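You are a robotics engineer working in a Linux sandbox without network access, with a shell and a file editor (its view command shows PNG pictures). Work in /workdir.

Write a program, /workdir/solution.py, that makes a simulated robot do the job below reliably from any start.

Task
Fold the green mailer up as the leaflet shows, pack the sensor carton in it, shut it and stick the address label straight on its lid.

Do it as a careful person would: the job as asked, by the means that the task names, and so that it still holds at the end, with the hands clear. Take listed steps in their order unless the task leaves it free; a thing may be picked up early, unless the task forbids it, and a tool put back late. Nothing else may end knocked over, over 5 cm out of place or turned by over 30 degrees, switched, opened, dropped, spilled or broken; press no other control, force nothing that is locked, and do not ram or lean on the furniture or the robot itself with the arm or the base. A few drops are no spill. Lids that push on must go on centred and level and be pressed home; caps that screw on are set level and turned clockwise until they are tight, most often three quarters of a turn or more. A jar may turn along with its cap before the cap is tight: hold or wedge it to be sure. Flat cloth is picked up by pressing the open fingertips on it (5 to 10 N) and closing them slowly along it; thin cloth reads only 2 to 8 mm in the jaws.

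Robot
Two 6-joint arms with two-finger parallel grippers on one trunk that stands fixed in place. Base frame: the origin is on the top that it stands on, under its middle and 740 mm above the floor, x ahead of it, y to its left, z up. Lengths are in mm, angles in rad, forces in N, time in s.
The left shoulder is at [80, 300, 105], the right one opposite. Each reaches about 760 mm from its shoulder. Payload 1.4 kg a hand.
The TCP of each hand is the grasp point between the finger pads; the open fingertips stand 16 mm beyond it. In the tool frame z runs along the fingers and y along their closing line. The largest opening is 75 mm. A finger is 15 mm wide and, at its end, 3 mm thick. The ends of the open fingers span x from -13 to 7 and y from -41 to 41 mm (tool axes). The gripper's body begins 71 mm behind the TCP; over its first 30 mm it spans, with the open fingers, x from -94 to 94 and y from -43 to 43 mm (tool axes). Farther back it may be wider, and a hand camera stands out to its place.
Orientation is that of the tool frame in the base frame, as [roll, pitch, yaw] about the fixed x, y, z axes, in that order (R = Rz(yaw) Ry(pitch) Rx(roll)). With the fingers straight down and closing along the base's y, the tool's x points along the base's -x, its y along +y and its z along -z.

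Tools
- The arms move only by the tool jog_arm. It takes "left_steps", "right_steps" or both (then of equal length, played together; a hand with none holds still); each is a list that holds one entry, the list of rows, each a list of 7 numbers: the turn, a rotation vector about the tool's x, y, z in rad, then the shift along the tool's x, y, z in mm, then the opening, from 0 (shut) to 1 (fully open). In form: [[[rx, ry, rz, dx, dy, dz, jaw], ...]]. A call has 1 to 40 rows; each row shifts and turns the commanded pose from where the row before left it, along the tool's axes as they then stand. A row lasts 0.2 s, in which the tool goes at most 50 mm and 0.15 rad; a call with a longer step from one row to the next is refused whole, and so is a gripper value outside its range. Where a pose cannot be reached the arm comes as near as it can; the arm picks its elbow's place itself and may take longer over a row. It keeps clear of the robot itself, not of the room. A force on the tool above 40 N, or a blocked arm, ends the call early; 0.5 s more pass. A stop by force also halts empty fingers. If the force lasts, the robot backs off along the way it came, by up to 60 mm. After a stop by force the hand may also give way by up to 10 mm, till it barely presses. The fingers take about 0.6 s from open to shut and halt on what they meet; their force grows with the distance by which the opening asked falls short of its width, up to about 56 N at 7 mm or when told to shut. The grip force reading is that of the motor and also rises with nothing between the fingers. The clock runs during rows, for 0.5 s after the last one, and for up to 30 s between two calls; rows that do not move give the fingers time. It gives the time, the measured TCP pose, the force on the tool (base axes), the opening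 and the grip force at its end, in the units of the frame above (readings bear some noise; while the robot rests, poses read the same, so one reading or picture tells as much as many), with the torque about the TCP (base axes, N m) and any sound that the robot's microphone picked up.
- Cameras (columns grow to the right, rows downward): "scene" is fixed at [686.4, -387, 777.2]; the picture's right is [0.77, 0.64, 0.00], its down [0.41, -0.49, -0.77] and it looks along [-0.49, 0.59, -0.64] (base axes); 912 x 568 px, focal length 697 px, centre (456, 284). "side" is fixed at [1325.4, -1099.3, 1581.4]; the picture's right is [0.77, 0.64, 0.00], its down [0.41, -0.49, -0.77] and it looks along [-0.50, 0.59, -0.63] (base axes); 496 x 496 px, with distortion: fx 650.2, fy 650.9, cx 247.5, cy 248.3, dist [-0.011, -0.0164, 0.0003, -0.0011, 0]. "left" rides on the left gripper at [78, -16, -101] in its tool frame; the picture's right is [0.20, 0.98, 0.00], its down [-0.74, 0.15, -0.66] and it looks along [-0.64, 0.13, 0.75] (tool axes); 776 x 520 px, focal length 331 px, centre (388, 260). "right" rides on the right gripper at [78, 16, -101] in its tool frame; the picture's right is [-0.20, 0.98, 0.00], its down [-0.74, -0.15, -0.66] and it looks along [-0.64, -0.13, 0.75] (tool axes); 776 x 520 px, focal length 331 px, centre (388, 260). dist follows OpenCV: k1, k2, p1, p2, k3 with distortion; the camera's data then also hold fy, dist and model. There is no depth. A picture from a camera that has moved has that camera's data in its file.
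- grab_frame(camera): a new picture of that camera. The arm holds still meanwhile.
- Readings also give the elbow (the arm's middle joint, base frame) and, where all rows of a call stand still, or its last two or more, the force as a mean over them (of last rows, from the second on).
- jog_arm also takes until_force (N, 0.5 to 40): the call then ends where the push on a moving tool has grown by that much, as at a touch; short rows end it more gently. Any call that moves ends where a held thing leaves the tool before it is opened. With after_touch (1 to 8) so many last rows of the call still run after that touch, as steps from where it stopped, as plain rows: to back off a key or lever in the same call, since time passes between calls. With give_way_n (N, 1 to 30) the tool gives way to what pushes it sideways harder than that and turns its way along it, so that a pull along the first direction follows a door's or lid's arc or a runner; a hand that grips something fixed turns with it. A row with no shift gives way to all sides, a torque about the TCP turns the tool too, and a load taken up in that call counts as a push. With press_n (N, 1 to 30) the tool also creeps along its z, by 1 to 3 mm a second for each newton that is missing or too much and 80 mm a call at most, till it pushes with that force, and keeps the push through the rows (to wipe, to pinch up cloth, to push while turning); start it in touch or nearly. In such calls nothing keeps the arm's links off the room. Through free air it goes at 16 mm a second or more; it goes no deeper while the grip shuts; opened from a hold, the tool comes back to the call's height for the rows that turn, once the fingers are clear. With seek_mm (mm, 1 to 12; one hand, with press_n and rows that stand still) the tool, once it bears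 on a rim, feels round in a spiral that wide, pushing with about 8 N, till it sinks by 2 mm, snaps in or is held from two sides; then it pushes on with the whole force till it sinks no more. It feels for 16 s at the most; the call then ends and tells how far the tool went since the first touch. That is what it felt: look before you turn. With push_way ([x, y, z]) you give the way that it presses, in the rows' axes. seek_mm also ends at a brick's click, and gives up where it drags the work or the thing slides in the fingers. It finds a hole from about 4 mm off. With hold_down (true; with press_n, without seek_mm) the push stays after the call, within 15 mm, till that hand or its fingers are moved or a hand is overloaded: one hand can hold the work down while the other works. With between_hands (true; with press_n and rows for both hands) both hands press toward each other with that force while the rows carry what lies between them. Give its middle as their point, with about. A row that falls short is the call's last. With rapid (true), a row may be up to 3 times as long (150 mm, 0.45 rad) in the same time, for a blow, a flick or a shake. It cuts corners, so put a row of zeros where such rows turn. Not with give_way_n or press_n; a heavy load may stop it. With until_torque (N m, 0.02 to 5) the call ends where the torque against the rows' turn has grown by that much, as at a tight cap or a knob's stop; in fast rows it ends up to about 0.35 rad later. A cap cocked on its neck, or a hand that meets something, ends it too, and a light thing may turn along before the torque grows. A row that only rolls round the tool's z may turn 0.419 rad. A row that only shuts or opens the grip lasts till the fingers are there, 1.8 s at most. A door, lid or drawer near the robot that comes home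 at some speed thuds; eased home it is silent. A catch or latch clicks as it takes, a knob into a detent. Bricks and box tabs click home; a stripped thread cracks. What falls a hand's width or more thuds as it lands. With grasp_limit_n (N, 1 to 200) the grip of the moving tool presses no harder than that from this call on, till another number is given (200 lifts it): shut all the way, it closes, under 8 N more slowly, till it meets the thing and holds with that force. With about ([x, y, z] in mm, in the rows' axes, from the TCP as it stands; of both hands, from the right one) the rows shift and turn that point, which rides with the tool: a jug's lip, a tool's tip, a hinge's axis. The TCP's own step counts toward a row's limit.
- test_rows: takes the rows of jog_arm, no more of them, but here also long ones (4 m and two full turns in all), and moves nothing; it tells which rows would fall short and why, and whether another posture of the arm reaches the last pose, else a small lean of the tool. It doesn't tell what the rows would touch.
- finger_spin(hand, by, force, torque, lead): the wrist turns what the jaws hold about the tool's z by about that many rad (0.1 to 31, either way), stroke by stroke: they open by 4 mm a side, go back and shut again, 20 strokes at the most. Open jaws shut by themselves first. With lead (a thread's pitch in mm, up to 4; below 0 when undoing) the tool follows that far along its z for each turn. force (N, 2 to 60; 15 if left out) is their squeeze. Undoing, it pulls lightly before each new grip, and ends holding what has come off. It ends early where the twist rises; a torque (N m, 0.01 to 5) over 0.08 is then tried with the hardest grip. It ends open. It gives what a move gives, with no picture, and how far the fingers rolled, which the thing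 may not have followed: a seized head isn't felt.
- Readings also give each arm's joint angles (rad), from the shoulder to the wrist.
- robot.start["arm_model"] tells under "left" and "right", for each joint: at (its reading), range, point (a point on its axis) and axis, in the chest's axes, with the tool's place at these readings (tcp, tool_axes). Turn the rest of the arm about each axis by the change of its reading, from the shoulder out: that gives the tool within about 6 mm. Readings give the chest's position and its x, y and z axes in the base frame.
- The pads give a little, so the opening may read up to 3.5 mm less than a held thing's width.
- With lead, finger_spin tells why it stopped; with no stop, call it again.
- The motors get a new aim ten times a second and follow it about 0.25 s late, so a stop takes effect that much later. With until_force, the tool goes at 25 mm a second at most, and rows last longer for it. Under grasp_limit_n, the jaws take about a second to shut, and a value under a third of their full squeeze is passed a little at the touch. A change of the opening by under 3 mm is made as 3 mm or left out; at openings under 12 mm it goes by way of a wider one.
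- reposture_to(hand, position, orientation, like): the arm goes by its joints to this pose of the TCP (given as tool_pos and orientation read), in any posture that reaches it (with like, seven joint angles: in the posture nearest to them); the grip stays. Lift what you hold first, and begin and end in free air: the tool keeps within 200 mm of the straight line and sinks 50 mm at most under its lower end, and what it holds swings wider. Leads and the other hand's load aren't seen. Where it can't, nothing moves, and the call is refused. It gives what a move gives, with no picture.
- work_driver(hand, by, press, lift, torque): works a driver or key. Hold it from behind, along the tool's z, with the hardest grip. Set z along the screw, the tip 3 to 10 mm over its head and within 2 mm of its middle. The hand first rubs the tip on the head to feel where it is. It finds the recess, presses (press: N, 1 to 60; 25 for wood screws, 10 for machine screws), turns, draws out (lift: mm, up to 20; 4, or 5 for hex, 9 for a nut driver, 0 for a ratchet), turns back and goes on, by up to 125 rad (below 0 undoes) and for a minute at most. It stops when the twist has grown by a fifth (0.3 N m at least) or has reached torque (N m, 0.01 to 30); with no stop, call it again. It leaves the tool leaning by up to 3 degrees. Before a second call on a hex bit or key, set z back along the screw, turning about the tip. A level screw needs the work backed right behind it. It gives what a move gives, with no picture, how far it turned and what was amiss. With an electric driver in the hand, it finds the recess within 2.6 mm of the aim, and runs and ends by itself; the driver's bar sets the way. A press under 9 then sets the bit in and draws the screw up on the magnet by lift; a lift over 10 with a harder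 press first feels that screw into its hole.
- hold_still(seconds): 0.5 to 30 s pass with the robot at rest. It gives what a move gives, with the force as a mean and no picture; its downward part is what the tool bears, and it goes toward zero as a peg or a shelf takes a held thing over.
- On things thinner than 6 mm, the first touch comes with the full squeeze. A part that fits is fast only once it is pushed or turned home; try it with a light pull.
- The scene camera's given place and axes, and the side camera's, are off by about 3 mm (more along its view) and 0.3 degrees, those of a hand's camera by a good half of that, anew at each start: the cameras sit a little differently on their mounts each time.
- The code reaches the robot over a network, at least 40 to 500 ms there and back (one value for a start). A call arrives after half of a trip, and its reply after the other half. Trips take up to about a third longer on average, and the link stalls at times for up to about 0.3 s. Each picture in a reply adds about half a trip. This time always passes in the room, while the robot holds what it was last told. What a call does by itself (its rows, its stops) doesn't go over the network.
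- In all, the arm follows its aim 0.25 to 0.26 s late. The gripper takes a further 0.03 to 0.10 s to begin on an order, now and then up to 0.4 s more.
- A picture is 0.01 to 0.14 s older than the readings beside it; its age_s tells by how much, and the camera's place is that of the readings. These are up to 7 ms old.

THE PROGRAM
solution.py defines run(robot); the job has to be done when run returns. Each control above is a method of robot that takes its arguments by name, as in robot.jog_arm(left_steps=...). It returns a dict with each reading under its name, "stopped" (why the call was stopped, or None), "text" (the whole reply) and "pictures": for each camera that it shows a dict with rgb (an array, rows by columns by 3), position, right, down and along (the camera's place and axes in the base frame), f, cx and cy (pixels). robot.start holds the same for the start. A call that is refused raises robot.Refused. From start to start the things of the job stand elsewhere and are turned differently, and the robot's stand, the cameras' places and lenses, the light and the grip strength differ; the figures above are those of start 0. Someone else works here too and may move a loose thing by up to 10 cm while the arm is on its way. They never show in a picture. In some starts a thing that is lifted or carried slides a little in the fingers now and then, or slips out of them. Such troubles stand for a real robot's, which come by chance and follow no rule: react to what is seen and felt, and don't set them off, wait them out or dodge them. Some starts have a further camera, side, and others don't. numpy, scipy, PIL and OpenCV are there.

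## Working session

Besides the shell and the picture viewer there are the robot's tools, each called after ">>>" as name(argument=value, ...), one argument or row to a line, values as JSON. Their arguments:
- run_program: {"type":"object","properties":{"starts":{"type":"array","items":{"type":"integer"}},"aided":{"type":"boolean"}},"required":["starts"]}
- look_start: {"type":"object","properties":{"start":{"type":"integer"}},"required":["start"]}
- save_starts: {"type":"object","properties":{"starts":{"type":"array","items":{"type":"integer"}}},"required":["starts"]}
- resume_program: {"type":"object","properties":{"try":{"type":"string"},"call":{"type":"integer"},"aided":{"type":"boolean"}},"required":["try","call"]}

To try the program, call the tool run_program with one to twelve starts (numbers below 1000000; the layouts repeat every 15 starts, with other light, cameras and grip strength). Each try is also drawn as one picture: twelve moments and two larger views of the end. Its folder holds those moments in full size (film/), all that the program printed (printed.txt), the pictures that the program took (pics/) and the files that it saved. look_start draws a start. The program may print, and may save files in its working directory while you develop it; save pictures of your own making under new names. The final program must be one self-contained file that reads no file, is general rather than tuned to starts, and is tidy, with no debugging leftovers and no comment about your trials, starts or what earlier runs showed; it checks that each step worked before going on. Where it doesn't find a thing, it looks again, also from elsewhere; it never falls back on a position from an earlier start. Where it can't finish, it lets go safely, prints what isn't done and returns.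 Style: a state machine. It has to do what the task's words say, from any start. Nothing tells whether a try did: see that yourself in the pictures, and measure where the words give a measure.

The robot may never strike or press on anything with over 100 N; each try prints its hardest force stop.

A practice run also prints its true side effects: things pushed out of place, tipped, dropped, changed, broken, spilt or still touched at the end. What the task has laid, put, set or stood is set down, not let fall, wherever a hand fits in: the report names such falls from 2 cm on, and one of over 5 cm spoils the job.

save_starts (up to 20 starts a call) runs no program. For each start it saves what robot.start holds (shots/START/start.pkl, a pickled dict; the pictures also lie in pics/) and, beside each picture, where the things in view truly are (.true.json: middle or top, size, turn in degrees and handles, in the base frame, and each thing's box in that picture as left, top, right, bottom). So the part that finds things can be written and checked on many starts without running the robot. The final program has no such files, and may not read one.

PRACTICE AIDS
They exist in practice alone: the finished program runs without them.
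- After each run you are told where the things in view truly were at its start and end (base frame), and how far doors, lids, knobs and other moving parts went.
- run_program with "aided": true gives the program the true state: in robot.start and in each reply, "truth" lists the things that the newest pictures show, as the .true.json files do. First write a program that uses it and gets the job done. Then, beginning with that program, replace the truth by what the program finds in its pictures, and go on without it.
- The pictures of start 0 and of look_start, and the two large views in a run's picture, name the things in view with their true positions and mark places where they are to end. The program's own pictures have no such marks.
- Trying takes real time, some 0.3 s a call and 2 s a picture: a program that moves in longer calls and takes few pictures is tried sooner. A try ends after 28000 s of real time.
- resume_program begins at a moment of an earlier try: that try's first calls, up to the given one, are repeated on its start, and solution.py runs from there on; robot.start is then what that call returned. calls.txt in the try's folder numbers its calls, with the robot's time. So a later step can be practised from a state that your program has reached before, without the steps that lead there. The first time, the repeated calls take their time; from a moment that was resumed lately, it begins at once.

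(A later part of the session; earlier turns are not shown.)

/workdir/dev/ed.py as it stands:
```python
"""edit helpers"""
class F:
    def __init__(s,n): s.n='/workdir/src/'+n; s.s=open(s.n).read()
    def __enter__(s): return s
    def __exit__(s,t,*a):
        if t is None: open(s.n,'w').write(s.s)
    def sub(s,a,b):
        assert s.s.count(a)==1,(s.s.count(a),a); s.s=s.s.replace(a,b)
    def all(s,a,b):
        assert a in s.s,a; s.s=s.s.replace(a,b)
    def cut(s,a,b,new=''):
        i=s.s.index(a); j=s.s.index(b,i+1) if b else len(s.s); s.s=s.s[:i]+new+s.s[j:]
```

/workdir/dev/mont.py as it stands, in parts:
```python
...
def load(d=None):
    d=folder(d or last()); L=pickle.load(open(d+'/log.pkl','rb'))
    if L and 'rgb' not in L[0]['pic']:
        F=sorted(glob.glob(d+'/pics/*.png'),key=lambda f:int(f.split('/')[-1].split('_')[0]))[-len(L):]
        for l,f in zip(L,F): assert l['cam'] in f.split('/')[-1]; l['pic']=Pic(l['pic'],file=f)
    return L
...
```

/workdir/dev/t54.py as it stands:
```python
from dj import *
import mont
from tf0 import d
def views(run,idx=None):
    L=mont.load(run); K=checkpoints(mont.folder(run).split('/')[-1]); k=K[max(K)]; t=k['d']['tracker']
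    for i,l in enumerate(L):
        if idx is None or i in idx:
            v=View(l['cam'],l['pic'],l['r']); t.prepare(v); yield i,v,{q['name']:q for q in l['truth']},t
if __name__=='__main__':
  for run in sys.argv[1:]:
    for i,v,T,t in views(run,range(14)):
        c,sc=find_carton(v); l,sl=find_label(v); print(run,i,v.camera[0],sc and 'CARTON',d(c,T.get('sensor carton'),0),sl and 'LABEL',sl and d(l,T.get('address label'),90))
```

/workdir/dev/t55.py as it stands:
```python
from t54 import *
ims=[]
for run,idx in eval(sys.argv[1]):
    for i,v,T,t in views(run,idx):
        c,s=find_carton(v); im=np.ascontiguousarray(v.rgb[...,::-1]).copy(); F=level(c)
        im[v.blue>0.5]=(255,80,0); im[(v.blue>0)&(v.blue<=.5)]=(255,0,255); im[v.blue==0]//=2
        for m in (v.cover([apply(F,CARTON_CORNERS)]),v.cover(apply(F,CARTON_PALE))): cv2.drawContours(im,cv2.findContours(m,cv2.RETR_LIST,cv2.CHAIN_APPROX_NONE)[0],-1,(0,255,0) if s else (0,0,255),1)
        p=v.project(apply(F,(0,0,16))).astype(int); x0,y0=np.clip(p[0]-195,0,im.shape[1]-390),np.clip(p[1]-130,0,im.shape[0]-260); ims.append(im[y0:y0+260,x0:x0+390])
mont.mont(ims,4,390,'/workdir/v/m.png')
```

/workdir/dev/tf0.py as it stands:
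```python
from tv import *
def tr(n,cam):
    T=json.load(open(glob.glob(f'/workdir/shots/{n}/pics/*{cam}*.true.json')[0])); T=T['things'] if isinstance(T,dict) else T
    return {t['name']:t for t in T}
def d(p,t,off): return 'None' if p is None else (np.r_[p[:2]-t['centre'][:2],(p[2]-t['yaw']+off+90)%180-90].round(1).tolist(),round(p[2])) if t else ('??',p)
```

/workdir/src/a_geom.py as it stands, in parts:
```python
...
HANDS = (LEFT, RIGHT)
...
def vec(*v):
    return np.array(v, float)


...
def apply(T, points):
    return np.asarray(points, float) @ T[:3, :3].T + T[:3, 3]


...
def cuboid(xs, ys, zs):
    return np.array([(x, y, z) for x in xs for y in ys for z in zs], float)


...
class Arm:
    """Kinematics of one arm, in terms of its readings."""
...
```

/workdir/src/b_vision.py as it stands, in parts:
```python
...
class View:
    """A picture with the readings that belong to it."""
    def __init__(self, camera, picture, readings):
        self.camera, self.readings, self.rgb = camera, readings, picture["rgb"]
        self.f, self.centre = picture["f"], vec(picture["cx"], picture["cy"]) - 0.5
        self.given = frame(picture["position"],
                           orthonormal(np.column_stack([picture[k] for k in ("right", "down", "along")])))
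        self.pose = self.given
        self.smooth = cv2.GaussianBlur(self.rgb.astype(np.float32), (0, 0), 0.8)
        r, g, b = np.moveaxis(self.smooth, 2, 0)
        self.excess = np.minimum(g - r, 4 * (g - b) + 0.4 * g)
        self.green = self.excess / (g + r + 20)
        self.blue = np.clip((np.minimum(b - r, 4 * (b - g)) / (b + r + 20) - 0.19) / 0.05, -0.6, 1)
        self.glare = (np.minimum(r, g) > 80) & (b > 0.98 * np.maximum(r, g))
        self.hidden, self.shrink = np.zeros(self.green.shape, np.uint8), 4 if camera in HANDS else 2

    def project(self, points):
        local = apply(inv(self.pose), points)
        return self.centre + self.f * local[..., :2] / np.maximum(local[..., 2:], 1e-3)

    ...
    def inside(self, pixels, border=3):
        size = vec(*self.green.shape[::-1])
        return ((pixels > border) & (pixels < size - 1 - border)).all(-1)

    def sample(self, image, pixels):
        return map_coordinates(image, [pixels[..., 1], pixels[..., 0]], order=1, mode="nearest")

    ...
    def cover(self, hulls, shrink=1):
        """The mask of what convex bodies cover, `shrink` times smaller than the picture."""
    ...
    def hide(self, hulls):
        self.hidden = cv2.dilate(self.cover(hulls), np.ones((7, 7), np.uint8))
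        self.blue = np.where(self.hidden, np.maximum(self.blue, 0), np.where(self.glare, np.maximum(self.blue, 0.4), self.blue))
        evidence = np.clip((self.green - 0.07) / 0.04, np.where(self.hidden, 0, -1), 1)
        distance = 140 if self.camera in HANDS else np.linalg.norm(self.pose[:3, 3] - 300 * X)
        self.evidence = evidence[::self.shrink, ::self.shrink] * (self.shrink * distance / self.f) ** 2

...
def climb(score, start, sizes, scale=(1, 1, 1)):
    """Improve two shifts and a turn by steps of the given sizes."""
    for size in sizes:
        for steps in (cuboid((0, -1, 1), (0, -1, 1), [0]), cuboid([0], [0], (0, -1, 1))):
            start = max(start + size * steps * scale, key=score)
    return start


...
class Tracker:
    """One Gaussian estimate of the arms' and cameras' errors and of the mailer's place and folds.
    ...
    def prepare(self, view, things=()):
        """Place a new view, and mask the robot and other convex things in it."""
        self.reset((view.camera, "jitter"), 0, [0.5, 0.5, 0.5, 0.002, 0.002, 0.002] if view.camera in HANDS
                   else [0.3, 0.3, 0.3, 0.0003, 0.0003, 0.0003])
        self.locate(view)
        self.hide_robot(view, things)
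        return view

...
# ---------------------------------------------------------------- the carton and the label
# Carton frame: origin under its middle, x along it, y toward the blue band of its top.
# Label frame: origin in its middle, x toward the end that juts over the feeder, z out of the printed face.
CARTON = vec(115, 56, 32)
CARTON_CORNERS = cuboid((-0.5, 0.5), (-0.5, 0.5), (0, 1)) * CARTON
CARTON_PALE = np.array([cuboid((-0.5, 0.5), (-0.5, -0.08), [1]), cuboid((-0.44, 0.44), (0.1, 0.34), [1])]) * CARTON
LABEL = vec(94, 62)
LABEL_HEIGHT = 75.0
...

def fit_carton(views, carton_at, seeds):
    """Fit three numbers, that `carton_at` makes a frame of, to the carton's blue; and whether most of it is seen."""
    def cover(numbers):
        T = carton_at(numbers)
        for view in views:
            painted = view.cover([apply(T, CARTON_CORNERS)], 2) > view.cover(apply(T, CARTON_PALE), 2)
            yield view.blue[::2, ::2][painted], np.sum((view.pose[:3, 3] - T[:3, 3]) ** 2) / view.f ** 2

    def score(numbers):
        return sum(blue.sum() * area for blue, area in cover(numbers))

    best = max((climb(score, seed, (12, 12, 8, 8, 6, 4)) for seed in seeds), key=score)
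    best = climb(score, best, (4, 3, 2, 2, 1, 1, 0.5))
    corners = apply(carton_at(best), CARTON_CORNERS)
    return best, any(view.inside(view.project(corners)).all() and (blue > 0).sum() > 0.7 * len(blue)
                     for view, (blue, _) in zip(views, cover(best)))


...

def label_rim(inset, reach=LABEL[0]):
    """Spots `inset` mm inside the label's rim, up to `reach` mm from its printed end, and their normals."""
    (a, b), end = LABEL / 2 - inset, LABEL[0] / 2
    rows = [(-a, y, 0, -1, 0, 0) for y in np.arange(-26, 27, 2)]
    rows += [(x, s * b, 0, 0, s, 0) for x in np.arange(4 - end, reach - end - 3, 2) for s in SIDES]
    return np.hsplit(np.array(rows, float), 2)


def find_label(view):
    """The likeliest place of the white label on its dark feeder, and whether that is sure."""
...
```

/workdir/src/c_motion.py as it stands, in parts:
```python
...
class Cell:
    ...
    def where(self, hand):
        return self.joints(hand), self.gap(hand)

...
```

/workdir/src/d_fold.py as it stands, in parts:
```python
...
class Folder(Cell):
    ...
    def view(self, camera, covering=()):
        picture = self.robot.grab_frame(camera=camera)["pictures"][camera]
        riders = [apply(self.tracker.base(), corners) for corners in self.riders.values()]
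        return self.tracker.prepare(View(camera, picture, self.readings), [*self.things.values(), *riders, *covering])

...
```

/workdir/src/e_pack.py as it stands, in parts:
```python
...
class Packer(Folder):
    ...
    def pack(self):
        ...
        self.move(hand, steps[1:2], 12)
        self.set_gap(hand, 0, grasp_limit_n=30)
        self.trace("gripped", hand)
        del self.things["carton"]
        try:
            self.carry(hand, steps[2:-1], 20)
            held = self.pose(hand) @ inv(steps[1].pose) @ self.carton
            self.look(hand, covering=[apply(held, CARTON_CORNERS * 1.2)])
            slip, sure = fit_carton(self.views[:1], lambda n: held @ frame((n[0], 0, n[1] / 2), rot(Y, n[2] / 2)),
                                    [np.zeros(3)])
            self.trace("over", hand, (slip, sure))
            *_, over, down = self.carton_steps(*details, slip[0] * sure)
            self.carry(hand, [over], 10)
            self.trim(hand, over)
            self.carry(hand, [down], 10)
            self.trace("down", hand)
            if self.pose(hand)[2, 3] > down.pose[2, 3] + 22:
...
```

View /workdir/v/m.png

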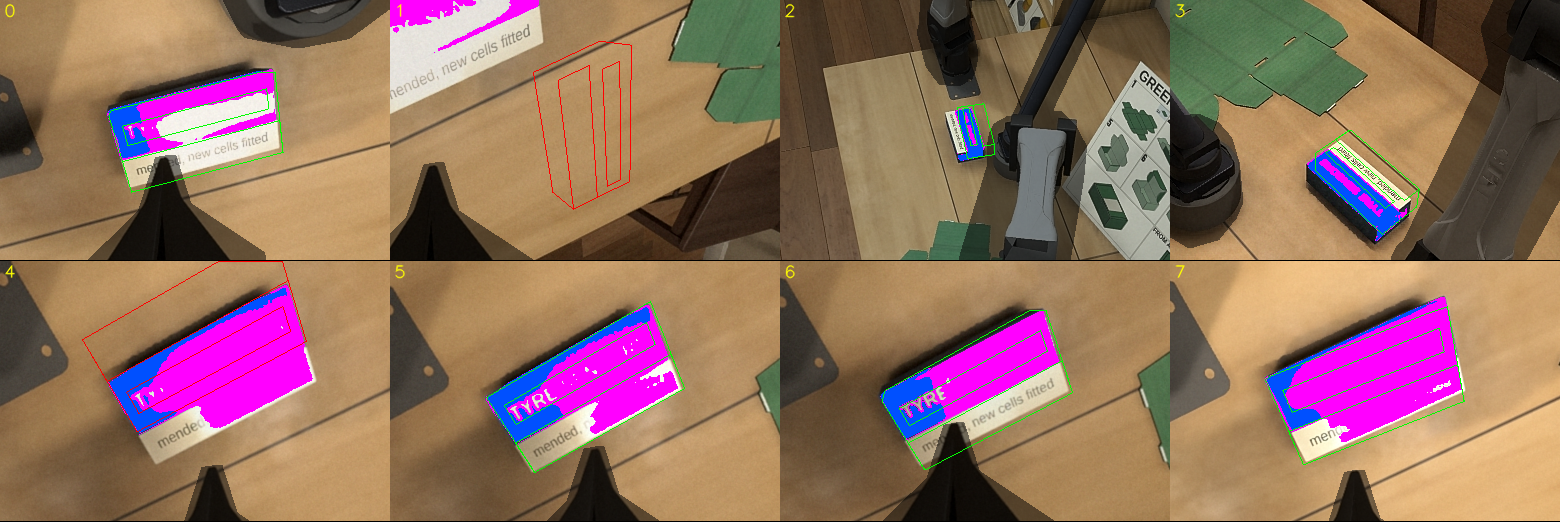

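```bash
cd /workdir/dev; python3 - <<'E'
from ed import F
with F('b_vision.py') as f:
    f.cut('        self.blue = np.clip(','        self.hidden, self.shrink')
    f.cut('        self.blue = np.where(','        evidence = np.clip((self.green')
    f.cut('CARTON_PALE =','LABEL = vec')
    f.sub("# Carton frame: origin under its middle, x along it, y toward the blue band of its top.","# Carton frame: origin under its middle, x along it.")
    f.cut('def fit_carton','def label_rim','''def carton_colours(view):
    """Where a view is blue; and, from -1 to 1, how much it is like the carton rather than wood or green card."""
    r, g, b = np.moveaxis(view.smooth + 8, 2, 0)
    blue = (b > 1.15 * r) & (b > 1.08 * g) & ((b > 1.6 * r) & (b > 45) | (b > 125) & (view.hidden == 0))
    wood = np.median(np.r_[(b / r)[(r > 110) & (b < 0.72 * r)], [0.6] * 500])
    like = np.minimum(np.clip((b / r - 1.2 * wood) / 0.05, -1, 1), np.clip((0.07 - view.green) / 0.03, -1, 1))
    unsure = (view.hidden > 0) | (r + g + b < 190) & (view.green < 0.07)
    return blue, np.where(blue, 1, np.where(unsure, 0, like))


def fit_carton(view, carton_at, seeds):
    """Fit three numbers, that `carton_at` makes a frame of, to the carton in a view; and whether it is well seen."""
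    like = carton_colours(view)[1][::2, ::2]

    def covered(numbers, corners=CARTON_CORNERS):
        return view.cover([apply(carton_at(numbers), corners)], 2) > 0

    def score(numbers):
        return like[covered(numbers)].sum()

    best = max((climb(score, seed, (12, 12, 8, 8, 6, 4)) for seed in seeds), key=score)
    best = climb(score, best, (4, 3, 2, 2, 1, 1, 0.5))
    top, around = like[covered(best, CARTON_CORNERS[1::2])], like[covered(best, CARTON_CORNERS * 1.25) > covered(best)]
    whole = view.inside(view.project(apply(carton_at(best), CARTON_CORNERS))).all()
    return best, whole and (top > 0).mean() > 0.7 and (around > 0).mean() < 0.3


def find_carton(view):
    """The likeliest place of the carton on the table, and whether that is sure."""
    grid = cuboid(np.arange(-60, 560, 5), np.arange(-650, 650, 5), [CARTON[2]])
    pixels = view.project(grid)
    spots = grid[(view.sample(1.0 * carton_colours(view)[0], pixels) > 0.5) & view.inside(pixels), :2]
    if len(spots) < 8:
        return vec(200, 0, 0), False
    middle = spots[cKDTree(spots).query_ball_point(spots, 40, return_length=True).argmax()]
    middle = spots[np.linalg.norm(spots - middle, axis=1) < CARTON[0]].mean(0)
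    return fit_carton(view, level, [vec(*middle, yaw) for yaw in range(0, 180, 20)])


''')
with F('e_pack.py') as f:
    f.sub("fit_carton(self.views[:1],","fit_carton(self.views[0],")
s=open('t55.py').read()
s=s.replace("im[v.blue>0.5]=(255,80,0); im[(v.blue>0)&(v.blue<=.5)]=(255,0,255); im[v.blue==0]//=2","bl,k=carton_colours(v); im[k>0]=(255,0,255); im[bl]=(255,80,0); im[k==0]=(90,90,90)").replace("v.cover(apply(F,CARTON_PALE))","v.cover([apply(F,CARTON_CORNERS[1::2])])")
open('t55.py','w').write(s)
E
python3 t55.py "[('055_2',[1,2,13]),('055_6',[0,1,2,3]),('055_0',[1])]"; python3 t54.py 055_2 055_6 055_0 | grep  "CARTON" | cut -c1-50 | paste - - -; python3 tf.py $(seq 0 14) 2>&1 | tail -1; python3 - <<'E'
import sys; sys.path.insert(0,'/workdir/dev')
from t52 import *
for i,v,T,t in views('032',('032','packed')):
    c,s=find_carton(v)
    if s or i<6: print(i,v.camera[0],s,d(c,T['sensor carton'],0),end='; ')
from tf0 import tr
print()
for n in range(15):
    st=pickle.load(open(f'/workdir/shots/{n}/start.pkl','rb')); t=Tracker({h:Arm(st,h) for h in HANDS}); v=t.prepare(View('scene',st['pictures']['scene'],st)); T=tr(n,'scene')
    c,s=find_carton(v); l,sl=find_label(v); print(n,s,d(c,T.get('sensor carton'),0),sl,d(l,T.get('address label'),90))
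E
```

```text
055_2 0 s CARTON ([-7.6, -6.8, 0.0], 90) LABEL ([-	055_2 1 r CARTON ([-1.9, -6.3, 0.5], 90) False Fal	055_2 13 s CARTON ([-8.4, -6.7, 1.5], 92) LABEL ([
055_6 0 s CARTON ([4.2, 0.7, 1.0], 92) False False	055_6 1 r CARTON ([1.9, 1.0, 0.5], 92) False False	055_6 2 r CARTON ([2.8, -0.2, 0.5], 92) False Fals
055_6 3 r CARTON ([3.1, 1.6, 1.0], 92) False False	055_0 1 r CARTON ([2.4, -3.1, -0.5], 88) False Fal	055_0 2 r CARTON ([3.0, -2.4, -1.0], 88) False Fal
AttributeError: 'list' object has no attribute 'project'
0 s False ([-2.1, -4.5, -3.0], 88); 1 l False ([-2.3, -2.9, -1.5], 90); 2 r True ([-0.7, 0.8, 0.0], 91); 3 r False ([11.4, 12.9, 5.0], 96); 4 s False ([-8.7, -7.8, 6.0], 97); 5 r True ([1.8, 4.0, -1.0], 90); 
0 False ([-0.9, -3.7, -3.0], 86) False ([244.5, -563.2, 0.8], 180)
1 False ([-10.3, -10.8, -1.5], 90) True ([-7.2, -2.5, -1.2], 0)
2 True ([-8.5, -10.5, -0.5], 90) True ([-6.2, -2.8, -0.2], 0)
3 False ([2.0, -9.5, -3.0], 88) False ([262.2, -626.2, -1.0], 180)
4 False ([6.1, -4.7, 1.0], 91) True ([2.8, 1.0, 0.8], 1)
5 False ([34.3, -25.7, -82.0], 8) False ([-200.8, -1196.8, 0.5], 180)
6 True ([4.3, 1.5, 1.0], 92) False ([2.2, 3.2, -0.8], 180)
7 False ([55.0, 125.0, 89.0], 0) False ([-5.2, 15.0, 86.8], 268)
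8 True ([-5.1, 2.1, -1.0], 88) False ([-192.8, -366.8, -51.0], 128)
9 False ([-0.4, 6.2, -11.0], 78) False ([277.0, -500.2, 0.8], 180)
10 True ([3.8, -6.0, 0.0], 89) False ([-185.5, -361.8, -39.2], 140)
11 True ([4.2, 0.6, 0.0], 79) False ([-154.2, -921.8, -85.8], 93)
12 False ([62.0, 110.0, -90.0], 0) False ([-7.5, -28.2, -89.5], 90)
13 True ([3.1, 8.7, 0.0], 90) True ([3.8, 4.5, -0.5], 0)
14 False ([-3.1, 1.6, -0.5], 88) False ([-196.2, -369.8, -50.8], 128)
```

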